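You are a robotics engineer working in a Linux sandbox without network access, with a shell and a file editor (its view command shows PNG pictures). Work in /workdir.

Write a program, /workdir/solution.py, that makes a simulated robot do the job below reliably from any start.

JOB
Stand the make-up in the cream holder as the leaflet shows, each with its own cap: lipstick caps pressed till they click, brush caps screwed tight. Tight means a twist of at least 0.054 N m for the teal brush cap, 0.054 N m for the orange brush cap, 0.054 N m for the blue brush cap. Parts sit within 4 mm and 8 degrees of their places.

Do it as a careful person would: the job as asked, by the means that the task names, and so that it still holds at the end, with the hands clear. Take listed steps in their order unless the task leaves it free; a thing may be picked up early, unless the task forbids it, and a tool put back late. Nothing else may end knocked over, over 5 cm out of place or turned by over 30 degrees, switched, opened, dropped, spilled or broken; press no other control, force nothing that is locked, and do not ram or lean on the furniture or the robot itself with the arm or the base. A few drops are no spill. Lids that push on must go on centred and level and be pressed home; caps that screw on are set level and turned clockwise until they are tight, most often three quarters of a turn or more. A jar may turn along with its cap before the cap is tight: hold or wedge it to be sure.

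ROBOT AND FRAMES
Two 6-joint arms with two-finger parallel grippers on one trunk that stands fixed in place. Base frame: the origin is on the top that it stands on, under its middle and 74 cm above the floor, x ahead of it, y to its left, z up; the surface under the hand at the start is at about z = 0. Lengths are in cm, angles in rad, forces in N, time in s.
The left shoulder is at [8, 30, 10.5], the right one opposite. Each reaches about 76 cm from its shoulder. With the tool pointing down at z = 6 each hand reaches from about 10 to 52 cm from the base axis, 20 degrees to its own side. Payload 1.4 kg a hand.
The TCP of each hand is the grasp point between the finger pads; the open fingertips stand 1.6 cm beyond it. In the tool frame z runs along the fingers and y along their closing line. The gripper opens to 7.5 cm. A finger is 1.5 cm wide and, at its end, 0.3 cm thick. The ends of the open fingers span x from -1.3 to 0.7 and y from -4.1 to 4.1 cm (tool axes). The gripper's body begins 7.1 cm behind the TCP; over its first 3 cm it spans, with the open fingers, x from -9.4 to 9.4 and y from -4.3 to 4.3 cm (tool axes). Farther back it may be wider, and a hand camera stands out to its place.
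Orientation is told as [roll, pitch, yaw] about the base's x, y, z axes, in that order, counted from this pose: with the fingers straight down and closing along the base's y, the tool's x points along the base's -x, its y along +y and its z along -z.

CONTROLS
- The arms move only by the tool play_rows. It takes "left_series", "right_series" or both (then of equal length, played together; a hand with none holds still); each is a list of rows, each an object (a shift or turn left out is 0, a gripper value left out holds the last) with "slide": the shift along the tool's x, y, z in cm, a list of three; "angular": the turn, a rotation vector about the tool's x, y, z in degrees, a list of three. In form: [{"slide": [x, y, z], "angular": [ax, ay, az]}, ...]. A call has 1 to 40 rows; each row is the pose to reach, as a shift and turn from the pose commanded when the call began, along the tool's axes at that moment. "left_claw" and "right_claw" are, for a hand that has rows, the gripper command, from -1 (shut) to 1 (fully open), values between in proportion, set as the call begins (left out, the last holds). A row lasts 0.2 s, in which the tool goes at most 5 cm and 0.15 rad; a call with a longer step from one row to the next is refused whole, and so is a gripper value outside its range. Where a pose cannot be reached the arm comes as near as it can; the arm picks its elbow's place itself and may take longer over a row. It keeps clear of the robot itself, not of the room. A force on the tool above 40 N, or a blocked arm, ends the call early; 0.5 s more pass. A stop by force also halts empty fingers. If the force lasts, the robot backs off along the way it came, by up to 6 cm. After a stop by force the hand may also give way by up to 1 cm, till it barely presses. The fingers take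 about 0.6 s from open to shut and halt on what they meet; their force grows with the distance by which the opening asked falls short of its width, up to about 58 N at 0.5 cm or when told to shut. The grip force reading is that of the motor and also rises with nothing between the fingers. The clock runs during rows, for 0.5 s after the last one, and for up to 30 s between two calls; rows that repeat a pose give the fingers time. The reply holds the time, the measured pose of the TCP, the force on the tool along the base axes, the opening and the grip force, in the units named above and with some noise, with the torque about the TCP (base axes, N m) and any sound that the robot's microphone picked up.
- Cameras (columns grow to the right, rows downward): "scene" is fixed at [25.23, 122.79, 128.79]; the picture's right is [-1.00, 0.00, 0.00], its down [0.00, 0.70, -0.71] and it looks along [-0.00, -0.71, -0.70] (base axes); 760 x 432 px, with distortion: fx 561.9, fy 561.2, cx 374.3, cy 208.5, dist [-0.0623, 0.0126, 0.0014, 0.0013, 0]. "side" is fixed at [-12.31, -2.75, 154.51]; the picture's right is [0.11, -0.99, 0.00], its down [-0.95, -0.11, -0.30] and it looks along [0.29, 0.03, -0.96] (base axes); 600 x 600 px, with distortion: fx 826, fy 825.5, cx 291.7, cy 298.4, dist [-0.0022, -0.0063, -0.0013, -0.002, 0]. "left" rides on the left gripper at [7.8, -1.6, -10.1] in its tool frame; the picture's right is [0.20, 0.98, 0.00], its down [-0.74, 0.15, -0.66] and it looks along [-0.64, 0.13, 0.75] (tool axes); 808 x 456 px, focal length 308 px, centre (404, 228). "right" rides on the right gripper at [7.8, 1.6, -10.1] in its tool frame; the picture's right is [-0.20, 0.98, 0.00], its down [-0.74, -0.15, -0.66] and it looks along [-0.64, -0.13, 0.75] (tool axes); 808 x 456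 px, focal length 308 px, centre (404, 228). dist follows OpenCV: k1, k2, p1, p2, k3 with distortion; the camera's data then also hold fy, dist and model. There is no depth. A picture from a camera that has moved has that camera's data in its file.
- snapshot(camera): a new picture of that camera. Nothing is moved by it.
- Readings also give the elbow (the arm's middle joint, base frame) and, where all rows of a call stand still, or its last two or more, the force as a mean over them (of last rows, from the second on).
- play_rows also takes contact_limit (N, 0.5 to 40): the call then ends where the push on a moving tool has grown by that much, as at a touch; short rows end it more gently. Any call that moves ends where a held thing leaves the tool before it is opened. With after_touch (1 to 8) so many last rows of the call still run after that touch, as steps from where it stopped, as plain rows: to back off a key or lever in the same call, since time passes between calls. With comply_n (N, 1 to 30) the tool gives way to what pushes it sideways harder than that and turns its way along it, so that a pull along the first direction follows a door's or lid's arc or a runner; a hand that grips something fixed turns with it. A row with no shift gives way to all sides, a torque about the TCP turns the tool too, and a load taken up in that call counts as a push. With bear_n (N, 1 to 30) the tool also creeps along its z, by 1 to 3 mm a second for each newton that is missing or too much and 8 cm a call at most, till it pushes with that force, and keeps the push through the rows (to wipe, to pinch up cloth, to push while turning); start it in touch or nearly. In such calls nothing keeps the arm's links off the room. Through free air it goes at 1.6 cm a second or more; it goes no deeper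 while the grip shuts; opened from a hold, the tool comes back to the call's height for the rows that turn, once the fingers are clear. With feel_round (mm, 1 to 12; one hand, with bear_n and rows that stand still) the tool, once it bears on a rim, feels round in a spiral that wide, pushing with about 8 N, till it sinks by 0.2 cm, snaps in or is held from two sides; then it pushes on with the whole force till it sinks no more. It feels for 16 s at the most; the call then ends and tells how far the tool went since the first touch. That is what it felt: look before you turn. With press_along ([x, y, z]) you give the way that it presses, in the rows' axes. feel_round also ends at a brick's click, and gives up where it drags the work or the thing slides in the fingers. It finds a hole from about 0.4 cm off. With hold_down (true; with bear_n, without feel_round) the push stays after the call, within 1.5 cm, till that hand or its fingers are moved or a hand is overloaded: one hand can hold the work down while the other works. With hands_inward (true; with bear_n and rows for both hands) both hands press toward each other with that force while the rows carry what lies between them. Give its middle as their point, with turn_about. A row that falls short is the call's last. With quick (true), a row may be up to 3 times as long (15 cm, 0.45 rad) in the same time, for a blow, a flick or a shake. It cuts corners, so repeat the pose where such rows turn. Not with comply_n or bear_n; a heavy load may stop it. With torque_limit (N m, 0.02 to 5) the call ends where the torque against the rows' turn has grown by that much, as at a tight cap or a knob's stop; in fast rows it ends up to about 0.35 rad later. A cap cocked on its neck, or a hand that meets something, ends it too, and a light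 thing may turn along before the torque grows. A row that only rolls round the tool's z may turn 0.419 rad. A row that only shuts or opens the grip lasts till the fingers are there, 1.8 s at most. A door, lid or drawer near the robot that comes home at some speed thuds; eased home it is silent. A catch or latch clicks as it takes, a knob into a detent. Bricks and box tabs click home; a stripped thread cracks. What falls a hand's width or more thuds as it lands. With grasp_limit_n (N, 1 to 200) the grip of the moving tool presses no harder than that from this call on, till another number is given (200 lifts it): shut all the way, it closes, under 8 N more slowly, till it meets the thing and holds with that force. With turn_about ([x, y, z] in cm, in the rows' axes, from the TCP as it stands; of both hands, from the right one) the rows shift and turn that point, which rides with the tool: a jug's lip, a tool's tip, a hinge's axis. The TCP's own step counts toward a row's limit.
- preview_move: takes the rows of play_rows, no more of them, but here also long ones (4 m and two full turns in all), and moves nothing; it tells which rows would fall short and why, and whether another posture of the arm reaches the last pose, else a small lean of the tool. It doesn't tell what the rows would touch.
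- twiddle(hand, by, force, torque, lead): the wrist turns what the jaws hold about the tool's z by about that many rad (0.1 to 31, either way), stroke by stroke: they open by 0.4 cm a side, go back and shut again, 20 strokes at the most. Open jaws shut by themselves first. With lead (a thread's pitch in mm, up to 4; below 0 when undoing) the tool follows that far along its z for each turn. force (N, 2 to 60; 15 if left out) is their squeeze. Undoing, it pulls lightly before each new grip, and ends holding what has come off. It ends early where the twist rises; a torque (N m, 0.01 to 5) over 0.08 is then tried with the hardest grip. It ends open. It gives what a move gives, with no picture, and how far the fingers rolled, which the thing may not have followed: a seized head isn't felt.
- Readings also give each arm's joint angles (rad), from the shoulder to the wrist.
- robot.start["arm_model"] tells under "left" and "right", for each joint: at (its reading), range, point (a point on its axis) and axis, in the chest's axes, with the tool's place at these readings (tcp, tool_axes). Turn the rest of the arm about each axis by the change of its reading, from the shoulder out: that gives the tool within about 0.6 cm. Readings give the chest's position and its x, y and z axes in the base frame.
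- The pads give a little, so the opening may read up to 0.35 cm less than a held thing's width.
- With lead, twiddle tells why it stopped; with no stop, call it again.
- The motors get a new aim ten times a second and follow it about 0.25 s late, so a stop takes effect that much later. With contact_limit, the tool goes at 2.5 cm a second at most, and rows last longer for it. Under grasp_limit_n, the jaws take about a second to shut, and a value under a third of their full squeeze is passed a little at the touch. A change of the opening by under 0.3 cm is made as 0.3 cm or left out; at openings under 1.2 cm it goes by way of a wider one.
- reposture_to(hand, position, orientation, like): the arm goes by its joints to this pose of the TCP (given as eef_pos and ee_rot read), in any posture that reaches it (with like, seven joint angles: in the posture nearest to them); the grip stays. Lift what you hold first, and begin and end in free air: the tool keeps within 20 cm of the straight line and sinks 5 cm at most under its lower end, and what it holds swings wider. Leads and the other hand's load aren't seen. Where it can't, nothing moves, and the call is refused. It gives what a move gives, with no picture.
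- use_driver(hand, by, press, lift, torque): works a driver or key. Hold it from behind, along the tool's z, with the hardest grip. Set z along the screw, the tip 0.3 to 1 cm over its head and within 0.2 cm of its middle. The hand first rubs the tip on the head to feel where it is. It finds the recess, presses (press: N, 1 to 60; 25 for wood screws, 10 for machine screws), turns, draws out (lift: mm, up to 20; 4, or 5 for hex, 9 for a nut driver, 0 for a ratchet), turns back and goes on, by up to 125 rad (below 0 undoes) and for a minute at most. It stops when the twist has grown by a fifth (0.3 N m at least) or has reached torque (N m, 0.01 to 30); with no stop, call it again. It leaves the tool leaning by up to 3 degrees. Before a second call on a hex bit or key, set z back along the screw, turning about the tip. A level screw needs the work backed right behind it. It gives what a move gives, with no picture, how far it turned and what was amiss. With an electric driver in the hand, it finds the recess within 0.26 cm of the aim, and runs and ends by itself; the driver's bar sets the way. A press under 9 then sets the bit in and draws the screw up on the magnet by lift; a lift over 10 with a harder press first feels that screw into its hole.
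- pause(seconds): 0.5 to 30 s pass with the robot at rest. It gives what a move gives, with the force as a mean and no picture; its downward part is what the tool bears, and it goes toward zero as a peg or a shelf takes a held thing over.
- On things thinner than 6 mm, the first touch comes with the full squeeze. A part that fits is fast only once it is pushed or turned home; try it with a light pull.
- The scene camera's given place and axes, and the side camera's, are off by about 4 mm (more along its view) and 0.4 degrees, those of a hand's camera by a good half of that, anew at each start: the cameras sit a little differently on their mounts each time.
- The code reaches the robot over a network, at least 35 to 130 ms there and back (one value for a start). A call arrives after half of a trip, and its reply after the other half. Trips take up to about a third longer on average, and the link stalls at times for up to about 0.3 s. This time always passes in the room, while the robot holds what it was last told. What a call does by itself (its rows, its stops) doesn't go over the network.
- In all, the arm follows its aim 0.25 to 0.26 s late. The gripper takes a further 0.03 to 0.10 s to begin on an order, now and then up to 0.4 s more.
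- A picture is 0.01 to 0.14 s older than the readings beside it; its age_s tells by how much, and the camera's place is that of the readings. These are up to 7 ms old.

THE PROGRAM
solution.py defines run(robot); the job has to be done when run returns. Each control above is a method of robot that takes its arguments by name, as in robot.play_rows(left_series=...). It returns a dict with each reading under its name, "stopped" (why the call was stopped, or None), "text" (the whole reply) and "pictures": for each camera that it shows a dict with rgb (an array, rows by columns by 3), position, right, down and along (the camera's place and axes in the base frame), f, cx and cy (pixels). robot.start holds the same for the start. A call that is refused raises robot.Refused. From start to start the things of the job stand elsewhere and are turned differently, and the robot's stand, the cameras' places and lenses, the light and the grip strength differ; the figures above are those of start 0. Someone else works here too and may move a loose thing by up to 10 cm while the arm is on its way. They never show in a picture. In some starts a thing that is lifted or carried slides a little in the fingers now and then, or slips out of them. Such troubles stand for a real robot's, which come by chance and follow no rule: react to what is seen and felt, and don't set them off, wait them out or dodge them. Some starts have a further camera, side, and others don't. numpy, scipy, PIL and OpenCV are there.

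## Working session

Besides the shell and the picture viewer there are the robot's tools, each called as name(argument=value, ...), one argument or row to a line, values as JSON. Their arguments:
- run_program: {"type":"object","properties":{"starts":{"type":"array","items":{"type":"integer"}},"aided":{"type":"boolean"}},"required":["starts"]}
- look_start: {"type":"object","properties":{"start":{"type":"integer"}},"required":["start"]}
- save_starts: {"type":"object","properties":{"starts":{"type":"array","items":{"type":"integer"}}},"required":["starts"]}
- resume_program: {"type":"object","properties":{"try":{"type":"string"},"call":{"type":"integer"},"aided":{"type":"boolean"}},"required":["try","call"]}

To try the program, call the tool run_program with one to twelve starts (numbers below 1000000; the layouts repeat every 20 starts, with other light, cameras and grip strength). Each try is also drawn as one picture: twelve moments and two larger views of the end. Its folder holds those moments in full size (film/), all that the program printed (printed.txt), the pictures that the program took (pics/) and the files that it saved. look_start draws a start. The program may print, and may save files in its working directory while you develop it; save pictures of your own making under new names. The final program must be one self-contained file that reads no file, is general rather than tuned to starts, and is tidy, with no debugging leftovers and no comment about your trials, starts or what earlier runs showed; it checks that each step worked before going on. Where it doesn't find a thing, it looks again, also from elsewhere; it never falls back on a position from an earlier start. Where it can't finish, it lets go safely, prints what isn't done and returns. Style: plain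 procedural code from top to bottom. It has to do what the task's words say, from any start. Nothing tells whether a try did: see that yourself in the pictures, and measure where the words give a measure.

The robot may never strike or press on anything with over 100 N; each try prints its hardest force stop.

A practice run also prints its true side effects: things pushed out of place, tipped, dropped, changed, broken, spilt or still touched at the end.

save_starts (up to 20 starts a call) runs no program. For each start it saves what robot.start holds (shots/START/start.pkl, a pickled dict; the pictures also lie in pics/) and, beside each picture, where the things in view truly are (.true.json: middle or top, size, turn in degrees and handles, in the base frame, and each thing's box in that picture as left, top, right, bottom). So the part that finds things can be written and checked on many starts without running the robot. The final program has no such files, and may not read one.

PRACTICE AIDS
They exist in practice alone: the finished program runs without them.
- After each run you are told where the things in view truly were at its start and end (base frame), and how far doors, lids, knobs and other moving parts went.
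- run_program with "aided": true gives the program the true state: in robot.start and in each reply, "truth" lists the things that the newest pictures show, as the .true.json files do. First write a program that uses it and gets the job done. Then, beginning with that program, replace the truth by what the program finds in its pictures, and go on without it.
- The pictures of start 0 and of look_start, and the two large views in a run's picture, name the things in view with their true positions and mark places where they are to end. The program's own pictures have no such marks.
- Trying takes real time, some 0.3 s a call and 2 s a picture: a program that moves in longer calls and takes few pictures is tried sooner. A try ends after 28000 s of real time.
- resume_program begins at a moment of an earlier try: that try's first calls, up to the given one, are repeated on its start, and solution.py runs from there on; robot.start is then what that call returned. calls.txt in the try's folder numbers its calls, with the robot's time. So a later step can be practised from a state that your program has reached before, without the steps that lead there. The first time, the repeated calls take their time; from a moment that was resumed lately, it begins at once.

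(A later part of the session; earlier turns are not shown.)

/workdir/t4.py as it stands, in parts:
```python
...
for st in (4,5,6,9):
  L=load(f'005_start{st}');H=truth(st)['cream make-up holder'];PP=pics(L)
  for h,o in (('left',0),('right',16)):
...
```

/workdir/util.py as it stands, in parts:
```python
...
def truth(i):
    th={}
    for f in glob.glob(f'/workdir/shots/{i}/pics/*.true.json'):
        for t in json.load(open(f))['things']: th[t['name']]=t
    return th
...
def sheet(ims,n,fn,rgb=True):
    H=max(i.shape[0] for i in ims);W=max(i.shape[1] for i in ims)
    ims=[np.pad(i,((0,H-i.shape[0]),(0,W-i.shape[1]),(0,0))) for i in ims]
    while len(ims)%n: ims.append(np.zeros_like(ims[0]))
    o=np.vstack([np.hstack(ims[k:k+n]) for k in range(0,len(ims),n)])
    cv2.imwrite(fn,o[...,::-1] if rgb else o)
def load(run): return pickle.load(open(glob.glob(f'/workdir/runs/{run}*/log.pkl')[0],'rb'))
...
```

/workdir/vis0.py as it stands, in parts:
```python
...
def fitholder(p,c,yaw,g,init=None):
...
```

```bash
cd /workdir; mkdir -p src; cat > src/1_model.py <<'E'
"""Stand the make-up in the holder as the leaflet shows and close each piece with its own cap.

Units are cm, rad and N, and poses are 4 x 4 matrices. The arms' readings are off by degrees, so
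one filter estimates the joints' offsets, the camera mounts and the poses of all things by fitting
their outlines to the pictures of the hand cameras. Every move is aimed with that estimate.
"""
from types import SimpleNamespace

import cv2
import numpy as np
from scipy.spatial import ConvexHull

DEG = np.pi / 180
X_AXIS, Y_AXIS, UP = np.eye(3)
HANDS = ('left', 'right')

# The leaflet: each colour's socket, seen from above with the square sockets at the back.
BOTTLES = {'teal': (-5.4, 2.7), 'blue': (5.4, 2.7), 'orange': (0.0, 2.7)}
LIPSTICKS = {'red': (-5.4, -2.7), 'pink': (0.0, -2.7), 'purple': (5.4, -2.7)}

# Hue (degrees) and saturation of the kit's colours in log-chroma space.
COLOURS = {'teal': (-152, 1.0), 'blue': (-121, 1.0), 'orange': (64, 1.1), 'red': (27, 1.1),
           'pink': (2, 0.5), 'purple': (-68, 0.7), 'gold': (77, 0.8)}

HOLDER_TOP = 3.0
SOCKET_FLOOR = 1.0
TRAY_FLOOR = 0.4
RACK_TOP = 5.0

# Corners of a finger in the tool frame, y counted outward from its pad.
FINGER = np.array([[0.564, 0, 1.436], [0.51, 0.27, 1.59], [0.525, 0.744, -1.128],
                   [0.521, 2.86, -6.184], [-0.246, 0, 1.849], [-1.802, 0, 0.234],
                   [-5.39, 0.238, -3.798]])
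JOINTS = [0, 1, 3, 4, 5, 6]
BASE_PLAY = 0.14 * DEG

job = SimpleNamespace()


# ---------------------------------------------------------------- geometry

def unit(v):
    return v / (np.linalg.norm(v, axis=-1, keepdims=True) + 1e-12)


def pose(shift=(0, 0, 0), turn=(0, 0, 0)):
    T = np.eye(4)
    T[:3, :3] = cv2.Rodrigues(np.array(turn, float))[0]
    T[:3, 3] = shift
    return T


def inverse(T):
    back = np.eye(4)
    back[:3, :3] = T[:3, :3].T
    back[:3, 3] = -T[:3, 3] @ T[:3, :3]
    return back


def apply(T, points):
    return np.asarray(points, float) @ T[:3, :3].T + T[:3, 3]


def difference(A, B):
    """Shift and turn, along the base axes, that take pose A to pose B."""
    return np.r_[B[:3, 3] - A[:3, 3], cv2.Rodrigues(B[:3, :3] @ A[:3, :3].T)[0].ravel()]


def moved(T, step):
    """Pose T after a shift and a turn about its own origin, along the base axes."""
    after = pose(turn=step[3:]) @ T
    after[:3, 3] = T[:3, 3] + step[:3]
    return after


def raised(T, height):
    return pose(height * UP) @ T


def yaw_of(T):
    return np.arctan2(T[1, 0], T[0, 0])


def lean_of(T):
    return np.arccos(np.clip(T[2, 2], -1, 1))


def hull(points):
    """The faces of a convex body, as rows of outward normal and offset."""
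    return np.unique(ConvexHull(points).equations.round(5), axis=0)


def outside(faces, points):
    """How far the points lie outside a convex body."""
    return (points @ faces[:, :3].T + faces[:, 3]).max(-1)


def behind(faces, eye, points):
    """Which points a convex body hides from the eye."""
    start = faces[:, :3] @ eye + faces[:, 3]
    rate = (points - eye) @ faces[:, :3].T
    cut = -start / np.where(abs(rate) < 1e-9, 1e-9, rate)
    enter = np.where(rate < 0, cut, 0).max(1)
    return enter < np.minimum(np.where(rate >= 0, cut, 1).min(1), 1)


# ---------------------------------------------------------------- shapes

def contour(half, z, square, middle=(0, 0), gap=0.14):
    """Points on a level square or circle, and its outward normals there."""
    if square:
        hx, hy = np.broadcast_to(half, 2)
        points, normals = [], []
        for normal, out, side in ((X_AXIS, hx, hy), (Y_AXIS, hy, hx), (-X_AXIS, hx, hy), (-Y_AXIS, hy, hx)):
            along = np.linspace(0.15 - side, side - 0.15, int(2 * round(side, 1) / gap))
            points.append(normal * out + np.outer(along, np.cross(UP, normal)))
            normals.append(np.tile(normal, (len(along), 1)))
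        points, normals = np.vstack(points), np.vstack(normals)
    else:
        angle = np.linspace(0, 2 * np.pi, int(2 * np.pi * round(half, 1) / gap), endpoint=False)
        normals = np.c_[np.cos(angle), np.sin(angle), 0 * angle]
        points = normals * half
    return points + [*middle, z], normals


def prism(colour, half, low, high, square=False, bevel=0.0, ends=(0, 1), sides=True):
    """An upright box or cylinder: its convex body and the edges that show in a picture.

    An edge point is a row of place, tangent and the normals of the two faces that meet there.
    """
    edges = [np.zeros((0, 12))]
    for end in ends:
        points, normals = contour(half - bevel, (low + bevel, high - bevel)[end], square)
        lid = np.tile(UP if end else -UP, (len(points), 1))
        edges.append(np.c_[points, np.cross(UP, normals), lid, normals])
    heights = np.linspace(low + 0.2, high - 0.2, max(2, int(round(high - low, 1) / 0.17)))
    signs = [(1, 1), (1, -1), (-1, 1), (-1, -1)]
    if square:
        corners = np.array(signs) * (half - 0.04)
        for sx, sy in signs * sides:
            x, y = np.multiply((sx, sy), half - bevel)
            edges.append(np.array([[x, y, z, *UP, sx, 0, 0, 0, sy, 0] for z in heights]))
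    else:
        angle = np.arange(12) * np.pi / 6
        corners = np.c_[np.cos(angle), np.sin(angle)] * (half - 0.04)
    faces = hull([[*corner, z] for corner in corners for z in (low + 0.04, high - 0.04)])
    return SimpleNamespace(colour=colour, half=half, low=low, high=high, bevel=bevel, faces=faces,
                           edges=np.vstack(edges), walls=heights if sides and not square else [])


def marking(colour, half, z, square=False, middle=(0, 0), inside=1):
    """A line on a level face, as rows of place, tangent and direction towards its colour."""
    points, normals = contour(half, z, square, middle, gap=0.2)
    return colour, np.c_[points, np.cross(UP, normals), -inside * normals]


def holder_shape():
    rims = [marking('gold', 1.31 if colour == 'orange' else 1.76, HOLDER_TOP, True, at)
            for colour, at in BOTTLES.items()]
    rims += [marking('gold', 1.37, HOLDER_TOP, False, at) for at in LIPSTICKS.values()]
    block = prism(None, np.array([8.25, 5.25]), 0, HOLDER_TOP, square=True, ends=(), sides=False)
    return dict(kind='holder', parts=[block], marks=rims)


def bottle_shape(colour, d=None):
    half, shoulder, bevel, neck, top, bore = d if d is not None else (
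        (0.95, 5.6, 0.1, 0.62, 6.6, 0.42) if colour == 'orange' else (1.4, 3.4, 0.1, 0.62, 4.4, 0.42))
    return dict(kind='bottle', marks=[marking('pale', bore, top, inside=-1)],
                parts=[prism(colour, half, 0, shoulder, square=True, bevel=bevel),
                       prism('pale', neck, shoulder, top)])


def lipstick_shape(colour, d=None):
    half, shoulder, sleeve, collar, bullet, tip = d if d is not None else (1.0, 2.5, 0.82, 5.0, 0.6, 6.0)
    return dict(kind='lipstick', marks=[],
                parts=[prism(colour, half, 0, shoulder, bevel=0.03),
                       prism('gold', sleeve, shoulder, collar, ends=(0,)),
                       prism(colour, bullet, collar + 0.2, tip, ends=())])


def lid_shape(colour, d=None):
    half, high, bevel = d if d is not None else (1.0, 4.2, 0.1)
    return dict(kind='lid', marks=[], parts=[prism(colour, half, 0, high, bevel=bevel)])


def brush_shape(colour, d=None):
    half, high, bevel = d if d is not None else (0.95, 3.4, 0.15)
    stem = 4.3 if colour == 'orange' else 2.1
    return dict(kind='brush', marks=[],
                parts=[prism(colour, half, 0, high, bevel=bevel),
                       prism(None, 0.2, -stem, 0, ends=(), sides=False)])


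def outline(thing, eye):
    """The lines of a thing that face the eye: rows of place, tangent and inward direction,
    and for each row the colour on its inner side (None on a crease)."""
    rows, colours = [], []
    for colour, line in thing.marks:
        rows.append(line)
        colours += [colour] * len(line)
    for part in thing.parts:
        place, tangent, first, second = np.split(part.edges, 4, axis=1)
        sight = eye - place
        facing = ((sight * first).sum(1) > 0).astype(int) + ((sight * second).sum(1) > 0)
        out = unit(np.cross(tangent, sight))
        out *= np.sign((out * (first + second)).sum(1))[:, None]
        crease = (facing == 2) & (part.bevel < 0.12)
        place = place + part.bevel * np.where(crease[:, None], unit(first + second), out)
        keep = crease | (facing == 1)
        rows.append(np.c_[place, tangent, -out][keep])
        colours += [None if c else part.colour for c in crease[keep]]
        if len(part.walls) and np.hypot(*eye[:2]) > 1.5 * part.half:
            spread = np.arccos(part.half / np.hypot(*eye[:2]))
            for angle in np.arctan2(eye[1], eye[0]) + np.array([spread, -spread]):
                normal = np.array([np.cos(angle), np.sin(angle), 0])
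                rows.append(np.array([[*(part.half * normal + z * UP), *UP, *-normal] for z in part.walls]))
                colours += [part.colour] * len(part.walls)
    return np.vstack(rows), np.array(colours, object)


def finger_outline(opening):
    """Rows of place, tangent and inward direction on the silhouettes of both fingers."""
    rows = []
    for a, b, count, inward in ((0, 1, 3, -UP), (1, 2, 12, -Y_AXIS), (2, 3, 12, -Y_AXIS),
                                (4, 5, 12, Y_AXIS), (5, 6, 12, Y_AXIS)):
        for share in np.linspace(0.15, 0.72, count):
            place = FINGER[a] + share * (FINGER[b] - FINGER[a]) + opening / 2 * Y_AXIS
            rows.append(np.r_[place, FINGER[b] - FINGER[a], inward])
    return np.vstack([rows, rows * np.tile([1, -1, 1], 3)])


def finger_bodies(opening):
    """The corners of the convex pieces that make up the fingers and their rail."""
    tip = [[0.56, 0, 1.6], [0.52, 0.28, 1.6], [-0.3, 0, 1.8], [-0.3, 0.28, 1.8], [-1.8, 0, 0.25],
           [-1.8, 0.4, 0.25], [0.56, 0, -1.15], [0.53, 0.75, -1.15], [-3, 0, -1.15], [-3, 0.75, -1.15]]
    root = tip[6:] + [[0.56, 0, -7], [0.53, 3.1, -6.6], [-7.5, 0, -6.2], [-7.5, 2.9, -6.2]]
    rail = np.array([[x, y, z] for x in (-9.4, 1.0) for y in (-5, 5) for z in (-6.4, -10)])
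    return [(np.array(piece) + opening / 2 * Y_AXIS) * [1, side, 1]
            for piece in (tip, root) for side in (1, -1)] + [rail]


# ---------------------------------------------------------------- arms

def forward(hand, angles):
    """The tool's pose for these joint angles, and how each joint shifts and turns it."""
    arm = job.arms[hand]
    T, axes, points = np.eye(4), [], []
    for axis, point, change in zip(arm.axes, arm.points, angles - arm.zero):
        axes.append(T[:3, :3] @ axis)
        points.append(apply(T, point))
        step = pose(turn=axis * change)
        step[:3, 3] = point - step[:3, :3] @ point
        T = T @ step
    T = T @ arm.tool
    return T, np.c_[np.cross(axes, T[:3, 3] - points), axes].T


def solve(hand, target, angles):
    """Joint angles that put the tool at the target, or None where the arm is too short."""
    weight = np.array([1, 1, 1, 20, 20, 20])
    for _ in range(20):
        T, jacobian = forward(hand, angles)
        error = difference(T, target) * weight
        if abs(error).max() < 0.003:
            return angles
        J = jacobian * weight[:, None]
        step = np.linalg.solve(J.T @ J + 0.05 * np.eye(6), J.T @ error)
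        angles = angles + step / max(1, abs(step).max() / 0.5)
    return None


def take_reading(reply):
    """Keep the readings of a reply. The first joint's link trails its motor within its play."""
    job.reply = reply
    for hand, arm in job.arms.items():
        roll, pitch, yaw = reply[hand + '_ee_rot']
        read = (pose(reply[hand + '_eef_pos'], yaw * UP) @ pose(turn=pitch * Y_AXIS)
                @ pose(turn=roll * X_AXIS) @ pose(turn=np.pi * Y_AXIS))
        angles = np.array(reply[hand + '_joint angles'])[JOINTS]
        finer = solve(hand, read, angles)
        angles = angles if finer is None else finer
        arm.slack[0] = np.clip(arm.slack[0] - (angles[0] - arm.angles[0]), -BASE_PLAY, BASE_PLAY)
        arm.angles, arm.read, arm.opening = angles, read, reply[hand + '_gripper_width']


# ---------------------------------------------------------------- the estimate

def new_slot(sigma):
    """Six more numbers in the estimate."""
    size = len(job.state)
    job.state = np.r_[job.state, np.zeros(6)]
    job.cover = np.pad(job.cover, (0, 6))
    slot = np.arange(size, size + 6)
    loosen(slot, sigma)
    return slot


def loosen(slot, sigma):
    job.cover[slot, slot] += np.square(sigma)


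def put(thing, parent, T, sigma):
    """Forget what was known of a thing: it is now at T in the parent's frame, give or take sigma."""
    thing.parent, thing.anchor = parent, T
    job.state[thing.slot] = job.cover[thing.slot] = job.cover[:, thing.slot] = 0
    loosen(thing.slot, sigma)


def where(name, state=None):
    """The estimated true pose of a hand's tool or of a thing."""
    state = job.state if state is None else state
    if name == 'base':
        return np.eye(4)
    if name in HANDS:
        arm = job.arms[name]
        return forward(name, arm.angles + arm.slack + state[arm.slot])[0]
    thing = job.things[name]
    change = state[thing.slot]
    return where(thing.parent, state) @ thing.anchor @ pose(change[:3], change[3:])


def mount(hand, state=None):
    arm = job.arms[hand]
    return moved(arm.mount, (job.state if state is None else state)[arm.mount_slot])


def camera(hand, state=None):
    return where(hand, state) @ mount(hand, state)


def chain(name):
    """A thing and all that it rides on."""
    if name == 'base' or name in HANDS:
        return [name]
    return [name] + chain(job.things[name].parent)


def known():
    return [thing for thing in job.things.values() if thing.parent]


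def set_up(robot):
    job.robot, job.state, job.cover = robot, np.zeros(0), np.zeros((0, 0))
    job.arms, job.things = {}, {}
    for hand, side in zip(HANDS, (1, -1)):
        model, chest = robot.start['arm_model'][hand], np.array(robot.start['chest position'])
        tool = pose(model['tcp'] + chest)
        u, _, vt = np.linalg.svd(np.transpose(model['tool_axes']))
        tool[:3, :3] = u @ vt
        lens = pose([7.75, -1.6 * side, -10.02])
        along = unit(np.array([-0.643, 0.1333 * side, 0.7543]))
        right = unit(np.cross(UP, along)) * -1
        lens[:3, :3] = np.c_[right, np.cross(along, right), along]
        zero = np.array(model['at'])[JOINTS]
        job.arms[hand] = SimpleNamespace(
            side=side, axes=unit(np.array(model['axis'])[JOINTS]), zero=zero, tool=tool, mount=lens,
            points=np.array(model['point'])[JOINTS] + chest, limits=np.array(model['range'])[JOINTS],
            angles=zero, seen_at=zero, slack=np.zeros(6), slot=new_slot(2 * DEG),
            mount_slot=new_slot([0.22] * 3 + [0.25 * DEG] * 3))
    shapes = {'holder': holder_shape()}
    for colour in BOTTLES:
        shapes[colour + ' bottle'] = bottle_shape(colour)
        shapes[colour + ' brush cap'] = brush_shape(colour)
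    for colour in LIPSTICKS:
        shapes[colour + ' lipstick'] = lipstick_shape(colour)
        shapes[colour + ' lipstick cap'] = lid_shape(colour)
    for name, shape in shapes.items():
        job.things[name] = SimpleNamespace(name=name, colour=shape['parts'][0].colour, parent=None,
                                           slot=new_slot(1.0), **shape)
    take_reading(robot.start)
E
cat > src/2_see.py <<'E'


# ---------------------------------------------------------------- pictures

def develop(picture):
    """A picture with the colour cast taken out against the grey gripper, and its lens."""
    rgb = picture['rgb'].astype(np.float32)
    grey = rgb[400:450, 260:550].mean((0, 1))
    rgb *= grey.mean() / grey * 70 / max(np.median(rgb), 20)
    return SimpleNamespace(rgb=rgb, smooth=cv2.GaussianBlur(rgb, (0, 0), 0.8), maps={},
                           focus=picture['f'], centre=np.array([picture['cx'], picture['cy']]) - 0.5)


def likeness(rgb, colour):
    """How strongly pixels show a colour."""
    level = np.log(np.maximum(rgb, 0) + 6)
    if colour == 'pale':
        return level.min(-1) / 2
    if colour == 'dark':
        return -level.mean(-1)
    a = 0.866 * (level[..., 0] - level[..., 1])
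    b = (level[..., 0] + level[..., 1]) / 2 - level[..., 2]
    hue, saturation = COLOURS[colour]
    cos, sin = np.cos(hue * DEG), np.sin(hue * DEG)
    return np.maximum(a * cos + b * sin - 2 * abs(b * cos - a * sin), 0) / saturation


def colour_map(view, colour):
    if colour not in view.maps:
        view.maps[colour] = likeness(view.smooth, colour).astype(np.float32)
    return view.maps[colour]


def sample(image, pixels):
    at = pixels.astype(np.float32)
    return cv2.remap(image, at[..., 0], at[..., 1], cv2.INTER_LINEAR, borderMode=cv2.BORDER_REPLICATE)


def project(view, points):
    """Pixels of points given in the camera's frame."""
    return view.focus * points[..., :2] / np.maximum(points[..., 2:], 0.5) + view.centre


def in_frame(view, pixels, margin=5):
    return ((pixels > margin) & (pixels < np.array(view.rgb.shape[1::-1]) - 1 - margin)).all(-1)


def draw(view, T, rows):
    """Pixels of outline rows whose frame is T from the camera, and inward normals in the picture."""
    pixels = project(view, apply(T, rows[:, :3]))
    tangent = unit(project(view, apply(T, rows[:, :3] + 0.01 * rows[:, 3:6])) - pixels)
    inward = project(view, apply(T, rows[:, :3] + 0.01 * rows[:, 6:])) - pixels
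    normal = tangent[:, ::-1] * [1, -1]
    return pixels, normal * np.where((normal * inward).sum(1) < 0, -1, 1)[:, None]


def screens(hand):
    """All convex bodies that may hide something from this hand's camera, in the camera's frame."""
    to_camera = inverse(camera(hand))
    bodies = []
    for other in HANDS:
        for corners in finger_bodies(job.arms[other].opening):
            faces = hull(apply(to_camera @ where(other), corners))
            bodies.append((other, faces - [0, 0, 0, 0.09 if other == hand else 1.0]))
    for thing in known():
        back = inverse(to_camera @ where(thing.name))
        bodies += [(thing.name, part.faces @ back) for part in thing.parts]
    return bodies


def visible(view, thing, T, bodies):
    """The outline rows and colours that the camera sees of a thing at T."""
    rows, colours = outline(thing, inverse(T)[:3, 3])
    points = apply(T, rows[:, :3])
    keep = (points[:, 2] > 3) & in_frame(view, project(view, points))
    for _, faces in bodies:
        keep[keep] = ~behind(faces, np.zeros(3), points[keep])
    return rows[keep], colours[keep]


def snap(view, pixels, normals, colours, reach):
    """The shift in the picture that lays an outline best on its colours, and how well (0 to 1)."""
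    steps = np.arange(-reach, reach + 1, 1.0 + (reach > 16))
    shifts = np.stack(np.meshgrid(steps, steps), -1).reshape(-1, 2)
    total, count = np.zeros(len(shifts)), 0
    for colour in set(colours) - {None}:
        own = colours == colour
        at, step = shifts[:, None] + pixels[own], 1.5 * normals[own]
        rise = sample(colour_map(view, colour), at + step) - sample(colour_map(view, colour), at - step)
        total += np.tanh(rise / 0.25).clip(-0.3).sum(1)
        count += own.sum()
    score = total / max(count, 1)
    best = np.argmax(score - 0.06 * (shifts ** 2).sum(1) / reach ** 2)
    return shifts[best], score[best]


def find_edges(view, pixels, normals, colours, reach):
    """For each outline pixel, the edge nearby along its normal, and whether there is one."""
    steps = np.arange(-reach - 2, reach + 2.1, 0.5)
    line = pixels[:, None] + steps[:, None] * normals[:, None]
    aside = (normals[:, ::-1] * [1, -1])[:, None]
    profile = sum(sample(view.rgb, line + k * aside) for k in (-1, 0, 1)) / 3
    change = profile[:, 4:] - profile[:, :-4]
    grey = change.mean(-1, keepdims=True)
    slope = np.sqrt((grey ** 2)[..., 0] + 2 * ((change - grey) ** 2).sum(-1))
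    middle = slope[:, 2:-2]
    valid = (middle >= slope[:, 1:-3]) & (middle > slope[:, 3:-1]) & (middle > 5)
    worth = np.sqrt(middle) * np.exp(-0.7 * (steps[4:-4] / reach) ** 2)
    for colour in set(colours) - {None}:
        own = colours == colour
        shown = likeness(profile[own], colour)
        rise = shown[:, 8:] - shown[:, :-8]
        valid[own] &= rise > 0.07
        worth[own] *= np.sqrt(rise.clip(0, 0.5))
    peak = np.argmax(worth * valid, 1)
    index = np.arange(len(peak))
    around = slope[index[:, None], peak[:, None] + np.arange(5)]
    weight = np.maximum(around - np.maximum(around[:, :1], around[:, -1:]).clip(None, 0.9 * around[:, 2:3]), 0)
    offset = steps[4:-4][peak] + weight @ np.linspace(-1, 1, 5) / (weight.sum(1) + 1e-9)
    return pixels + offset[:, None] * normals, valid[index, peak]


def fit(view, drawings, slots, reaches=(4, 3, 2, 2, 2)):
    """Update the estimate so that the drawings lie on the picture's edges.

    A drawing has a frame (a function of the state), outline rows, their colours and a first shift.
    """
    slots = np.unique(np.concatenate(slots))
    before, spread = job.state[slots], job.cover[np.ix_(slots, slots)]
    prior = np.linalg.inv(spread)
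    state = job.state.copy()
    for reach in reaches:
        information, pull = prior.copy(), prior @ (before - state[slots])
        for item in drawings:
            T = item.frame(state)
            pixels, normals = draw(view, T, item.rows)
            edges, found = find_edges(view, pixels + item.shift, normals, item.colours, reach)
            miss = ((edges - pixels) * normals).sum(1)
            doubt = miss - normals @ item.shift
            weight = found / (1 + (doubt / (0.15 * reach ** 1.5)) ** 2) / (1 + len(miss) / 150)
            J = np.zeros((len(miss), len(slots)))
            for column in np.flatnonzero(np.isin(slots, item.slots)):
                nudged = state.copy()
                nudged[slots[column]] += 1e-4
                J[:, column] = ((project(view, apply(item.frame(nudged), item.rows[:, :3])) - pixels)
                                * normals).sum(1) / 1e-4
            information += J.T @ (J * weight[:, None]) / EDGE_NOISE ** 2
            pull += J.T @ (miss * weight) / EDGE_NOISE ** 2
            item.shift, item.match = np.zeros(2), np.mean(found & (abs(miss) < 0.9))
            item.debug = (pixels, normals, edges, found)
        state[slots] += np.linalg.solve(information, pull)
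    gain = job.cover[:, slots] @ prior
    job.state = job.state + gain @ (state[slots] - before)
    job.cover = job.cover - gain @ (spread - np.linalg.inv(information)) @ gain.T
    job.cover = (job.cover + job.cover.T) / 2


EDGE_NOISE = 0.7


def take_picture(hand):
    """A new picture. The joints' offsets may have drifted with the way gone since the last one."""
    arm = job.arms[hand]
    way = abs(arm.angles - arm.seen_at)
    loosen(arm.slot, DEG * (0.03 + 0.06 * np.tanh(way / 0.01) + 0.25 * np.tanh(np.linalg.norm(way))))
    arm.seen_at = arm.angles
    return develop(job.robot.snapshot(camera=hand)['pictures'][hand])


def fit_mount(hand, view):
    """Find how the camera sits on its mount from the outline of the fingers."""
    arm = job.arms[hand]
    rows = finger_outline(arm.opening)
    item = SimpleNamespace(frame=lambda state: inverse(mount(hand, state)), rows=rows,
                           colours=np.full(len(rows), 'dark', object), slots=arm.mount_slot)
    state, cover = job.state, job.cover
    best = None
    for reaches in ((12, 8, 5, 3, 2, 2), (22, 16, 12, 8, 5, 3, 2, 2), (6, 4, 3, 2, 2)):
        job.state, job.cover, item.shift = state, cover, np.zeros(2)
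        fit(view, [item], [arm.mount_slot], reaches)
        if best is None or item.match > best[0] + 0.02:
            best = item.match, job.state, job.cover
    match, job.state, job.cover = best
    return match


def fit_things(hand, view, reach=12):
    """Fit all known things to a picture. Tells how well each of those in view matches (0 to 1)."""
    bodies, drawings, matches = screens(hand), [], {}
    for thing in known():
        def frame(state, name=thing.name):
            return inverse(camera(hand, state)) @ where(name, state)
        rows, colours = visible(view, thing, frame(job.state), bodies)
        if sum(colour is not None for colour in colours) < 14:
            continue
        shift, score = snap(view, *draw(view, frame(job.state), rows), colours, reach)
        matches[thing.name] = 0.0
        if score > 0.3:
            riders = [job.things[name].slot for name in chain(thing.name)[:-1]]
            riders += [job.arms[name].slot for name in {hand, chain(thing.name)[-1]} & set(HANDS)]
            drawings.append(SimpleNamespace(name=thing.name, frame=frame, rows=rows, colours=colours,
                                            shift=shift, slots=np.concatenate(riders), score=score))
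    if drawings:
        fit(view, drawings, [item.slots for item in drawings])
    view.drawings = drawings
    return matches | {item.name: item.match for item in drawings}
E
cat > build.py <<'E'
import glob,sys
core=''.join(open(f).read() for f in sorted(glob.glob('/workdir/src/[0-9]_*.py')))
open('/workdir/core.py','w').write(core)
extra=''.join(open(f).read() for f in sys.argv[1:])
open('/workdir/solution.py','w').write(core+extra)
E
cat > off.py <<'E'
from util import *
import core; from core import *
np.set_printoptions(linewidth=220,suppress=True,precision=3)
NAMES={'holder':'cream make-up holder','teal bottle':'teal nail varnish','blue bottle':'blue nail varnish','orange bottle':'orange lip gloss'}
class Fake:
    def __init__(s,start): s.start=start
    def snapshot(s,camera): return s.next
def overlay(view,g=1.7,s=2):
    o=cv2.resize(np.clip(view.rgb*g,0,255).astype('uint8'),None,fx=s,fy=s,interpolation=cv2.INTER_CUBIC)
    for it in getattr(view,'drawings',[]):
        px,n,e,f=it.debug
        for u,ok in zip(px,f&(abs(((e-px)*n).sum(1))<.9)):
            cv2.circle(o,tuple((((u+.5)*s-.5)*8).round().astype(int)),6,(0,255,0) if ok else (255,0,0),-1,cv2.LINE_AA,3)
    return o
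def seed(th):
    for n,t in job.things.items():
        k=th.get(NAMES.get(n,n))
        if k is None: continue
        z={'holder':0,'brush':5}.get(t.kind,.4);sq=t.kind in('holder','bottle')
        put(t,'base',pose([*k['centre'][:2],z],np.radians(k['yaw'])*UP),[.03,.03,.01,.001,.001,.005 if sq else .001])
E
cat > t8.py <<'E'
from off import *
import vis0,time
obs=[];ims=[]
for st in (4,5,6,9):
    L=load(f'005_start{st}');R=Fake(L[0][2]);set_up(R);th=truth(st);seed(th);i=-1
    for h in HANDS: print('mount',fit_mount(h,develop(R.start['pictures'][h])),job.state[job.arms[h].mount_slot],np.sqrt(np.diag(job.cover))[job.arms[h].mount_slot])
    for n,k,o in L:
        if 'left_eef_pos' in o: take_reading(o)
        if n=='snapshot':
            i+=1;h=k['camera'];R.next=o;arm=job.arms[h]
            if i%16==0:
                f=vis0.fitholder(o['pictures'][h],th[NAMES['holder']]['centre'],th[NAMES['holder']]['yaw'],[5.4,2.7,-2.7,1.767,1.314,1.378])
                T=np.eye(4);T[:3,:3],T[:3,3]=f['cam'];job.state[arm.slot]=solve(h,T@inverse(mount(h)),arm.angles)-arm.angles
            v=take_picture(h);T0=where(h);t0=time.time();m=fit_things(h,v);d=difference(T0,where(h))
            if st==4: print(i,round(time.time()-t0,2),d[:3].round(2),np.degrees(d[3:]).round(1),np.degrees(job.state[arm.slot]).round(1),' '.join(f'{n[:2]}{n[-2:]}:{x:.2f}' for n,x in m.items()))
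            if i%16 in (0,5,6,7,8,9,10): obs.append((st,i,h,v,camera(h),{t.name:where(t.name) for t in known()},screens(h),m))
            if (st,i) in ((4,5),(5,8),(4,21),(5,24)): ims.append(overlay(v,s=3)[:700,750:1700])
sheet(ims,2,'v/a.png')
for o in obs: o[3].drawings=[];o[3].maps={}
pickle.dump(obs,open('obs.pkl','wb'))
E
python3 build.py; time python3 t8.py
```

```text
mount 0.9803921568627451 [-0.014  0.084  0.181 -0.001 -0.002 -0.   ] [0.025 0.05  0.03  0.002 0.003 0.003]
mount 1.0 [ 0.006 -0.149 -0.156  0.002 -0.    -0.   ] [0.025 0.05  0.031 0.002 0.002 0.003]
0 0.24 [ 0.01 -0.21 -0.36] [-0.4 -0.4 -0.3] [ 0.4 -1.5  1.4 -0.8  0.2  1.6] hoer:0.93 tele:0.84 blle:0.88 orle:0.69 orap:0.78 reck:0.61 pick:0.61 puck:0.69
1 0.23 [0.01 0.02 0.05] [ 0.   0.1 -0. ] [ 0.4 -1.4  1.3 -0.6  0.2  1.6] hoer:0.94 tele:0.82 blle:0.85 orle:0.62 orap:0.78 reck:0.60 pick:0.62 puck:0.71
2 0.2 [0.02 0.02 0.01] [ 0.1  0.  -0. ] [ 0.4 -1.3  1.2 -0.5  0.2  1.5] hoer:0.94 tele:0.79 blle:0.85 orle:0.00 orap:0.76 reck:0.59 pick:0.67 puck:0.67
3 0.22 [0.01 0.   0.01] [ 0.   0.1 -0. ] [ 0.4 -1.3  1.1 -0.4  0.2  1.5] hoer:0.94 tele:0.84 blle:0.84 orle:0.95 orap:0.76 reck:0.55 pick:0.63 puck:0.67
4 0.2 [0.01 0.   0.03] [-0.  -0.   0.1] [ 0.3 -1.3  1.  -0.4  0.2  1.6] hoer:0.93 tele:0.91 blle:0.86 orle:0.68 orap:0.88 reck:0.61 pick:0.63 puck:0.67
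5 0.23 [ 0.07  0.02 -0.06] [0.  0.  0.1] [ 0.3 -1.1  1.  -0.4  0.2  1.6] hoer:0.94 tele:0.79 blle:0.91 orle:0.66 orap:0.84 reck:0.57 pick:0.64 puck:0.66
6 0.22 [-0.15 -0.17 -0.05] [ 0.2 -0.2  0.1] [ 1.  -1.3  1.2 -0.5  0.6  2.4] hoer:1.00 tele:0.73 blle:0.69 orle:0.65 reck:0.44 pick:0.48 puck:0.55
7 0.19 [ 0.43  0.45 -0.2 ] [-0.6  0.1 -0.3] [-0.3 -0.9  1.1 -0.8 -0.2  0.9] hoer:0.99 tele:0.86 blle:0.73 orle:0.69 reck:0.48 puck:0.54
8 0.15 [-0.14 -0.03  0.07] [0.1 0.2 0.1] [-0.2 -0.9  1.  -0.4 -0.1  1.1] hoer:0.93 tele:0.90 blle:0.76 orle:0.52
9 0.33 [0.18 0.13 0.03] [-0.4 -0.5 -0. ] [-0.6 -1.   1.1 -0.8 -0.5  0.6] hoer:0.83 tele:0.83 teap:0.69 blle:0.82 blap:0.57 orle:0.77 orap:0.88 reck:0.46 reap:0.68 pick:0.18 piap:0.68 puck:0.38
10 0.16 [-0.03 -0.27 -0.9 ] [ 0.7  0.6 -1. ] [-0.4  0.3  1.1 -1.2 -0.8 -0.1] hoer:0.53 orle:0.05 orap:0.94 reap:0.67 piap:0.73 puap:0.74
11 0.18 [ 0.18 -0.04 -0.08] [-0.1 -0.1 -0.1] [-0.5  0.5  1.1 -1.5 -0.8 -0.3] hoer:0.42 orle:0.62 orap:0.12 reap:0.62 piap:0.82 puap:0.67
12 0.13 [-0.04 -0.04 -0.03] [ 0.   0.1 -0.1] [-0.5  0.6  1.  -1.4 -0.9 -0.3] hoer:0.43 orle:0.61 reap:0.69 piap:0.78 puap:0.70
13 0.17 [0.03 0.04 0.  ] [0.  0.1 0. ] [-0.6  0.6  1.  -1.4 -0.9 -0.4] hoer:0.42 orle:0.95 orap:0.29 reap:0.72 piap:0.87 puap:0.60
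14 0.15 [ 0.   -0.02  0.  ] [-0.1  0.1  0. ] [-0.6  0.6  0.9 -1.3 -1.1 -0.4] hoer:0.40 orle:1.00 orap:0.75 reap:0.66 piap:0.90 puap:0.74
15 0.17 [0.03 0.04 0.06] [-0.  -0.   0.1] [-0.7  0.6  0.9 -1.3 -1.1 -0.4] hoer:0.40 orle:0.95 orap:0.61 reap:0.70 piap:0.86 puap:0.70
16 0.27 [-0.15  0.07  0.11] [-0.3  0.4 -0.4] [-0.8 -1.5  1.4 -0.7 -1.9  1.5] hoer:1.00 tele:0.58 teap:0.79 blle:0.70 blap:0.89 orle:0.77 orap:0.82 reck:0.33 reap:0.52 piap:0.88 puap:0.58
17 0.27 [ 0.   -0.01 -0.  ] [-0.   0.   0.1] [-0.9 -1.5  1.3 -0.7 -1.9  1.4] hoer:1.00 tele:0.63 teap:0.76 blle:0.67 blap:0.82 orle:0.77 orap:0.83 reck:0.33 reap:0.63 piap:0.88 puap:0.61
18 0.26 [0.   0.01 0.01] [0. 0. 0.] [-0.9 -1.5  1.3 -0.7 -1.9  1.4] hoer:1.00 tele:0.70 teap:0.82 blle:0.70 blap:0.65 orle:0.77 orap:0.83 reck:0.32 reap:0.72 piap:0.82 puap:0.64
19 0.27 [ 0.02 -0.01  0.01] [-0. -0. -0.] [-0.9 -1.5  1.3 -0.7 -1.9  1.4] hoer:1.00 tele:0.61 teap:0.82 blle:0.71 blap:0.71 orle:0.75 orap:1.00 reck:0.30 reap:0.69 piap:0.89 puap:0.70
20 0.25 [0. 0. 0.] [-0. -0. -0.] [-0.9 -1.5  1.3 -0.7 -1.9  1.4] hoer:1.00 tele:0.70 teap:0.78 blle:0.73 blap:0.71 orle:0.76 reck:0.34 reap:0.72 piap:0.85 puap:0.69
21 0.17 [0.07 0.   0.06] [ 0.2 -0.1 -0. ] [-1.  -1.5  1.1 -0.7 -2.   1.2] hoer:1.00 blap:0.73 orle:0.67 orap:0.75 reap:0.70 piap:0.87 puap:0.65
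22 0.22 [-0.02 -0.15  0.05] [-0.   0.1 -0. ] [-1.4 -1.5  1.1 -0.4 -2.1  0.9] hoer:1.00 teap:0.67 blap:0.64 orle:0.91 orap:0.75 reap:0.54 piap:0.90 puap:0.59
23 0.15 [ 0.11  0.12 -0.07] [ 0.5  0.2 -0.2] [-1.4 -1.2  0.8 -0.4 -2.5  1.1] teap:0.68 blap:0.64 orap:0.73 reap:0.52 piap:0.77
24 0.13 [-0.07  0.05 -0.07] [-0.4  0.2  0.3] [-1.2 -1.1  0.8 -0.3 -2.2  1.1] hoer:1.00 teap:0.60 blap:0.81 orap:0.76
25 0.26 [ 0.17 -0.27  0.06] [ 0.4 -0.4  0. ] [-1.9 -0.9  0.6 -0.3 -2.7  0.3] hoer:0.93 tele:0.72 teap:0.57 blle:0.00 blap:0.76 orle:0.70 orap:0.74 reap:0.64 piap:0.80 puap:0.61
26 0.17 [-0.55  0.25 -0.5 ] [-1.2  0.4  0. ] [-0.8 -0.3  0.9 -0.1 -2.   1.2] hoer:1.00 blle:0.00 orle:0.86 orap:0.78 reck:0.44 pick:0.65 puck:0.61
27 0.18 [-0.01 -0.01  0.02] [-0.1 -0.2 -0.1] [-0.7 -0.5  1.  -0.1 -1.7  1.3] hoer:1.00 orle:0.67 orap:0.66 reck:0.44 pick:0.67 puck:0.64
28 0.17 [-0.03  0.01 -0.02] [-0.1 -0.1  0. ] [-0.7 -0.5  1.1 -0.2 -1.6  1.3] hoer:1.00 orle:0.54 orap:0.88 reck:0.46 pick:0.64 puck:0.59
29 0.16 [-0.01  0.01 -0.02] [-0.1 -0.  -0.1] [-0.6 -0.5  1.1 -0.2 -1.6  1.4] hoer:1.00 orle:0.86 orap:0.69 reck:0.48 pick:0.60 puck:0.60
30 0.15 [-0.01  0.04 -0.01] [ 0. -0.  0.] [-0.6 -0.5  1.1 -0.2 -1.6  1.4] hoer:1.00 orle:0.78 orap:0.79 reck:0.44 pick:0.53 puck:0.54
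31 0.16 [ 0.02 -0.03 -0.02] [-0.  -0.  -0.1] [-0.6 -0.5  1.2 -0.3 -1.5  1.5] hoer:1.00 orle:0.75 orap:0.74 reck:0.49 pick:0.58 puck:0.57
mount 1.0 [-0.043 -0.033  0.047 -0.002 -0.003  0.002] [0.024 0.049 0.03  0.002 0.002 0.003]
mount 1.0 [ 0.146 -0.058  0.056 -0.001  0.001  0.002] [0.025 0.049 0.03  0.002 0.002 0.003]
mount 1.0 [ 0.112  0.165 -0.032  0.001  0.002  0.001] [0.025 0.05  0.03  0.002 0.003 0.003]
mount 0.9803921568627451 [-0.164  0.027 -0.072 -0.001  0.003  0.   ] [0.026 0.05  0.031 0.002 0.003 0.003]
mount 0.9901960784313726 [-0.05  -0.208  0.165 -0.    -0.001  0.003] [0.025 0.048 0.029 0.002 0.002 0.003]
mount 0.9803921568627451 [-0.206 -0.017  0.151  0.    -0.001 -0.   ] [0.024 0.049 0.029 0.002 0.002 0.003]
real	0m32.211s
user	0m38.336s
sys	0m3.273s
```

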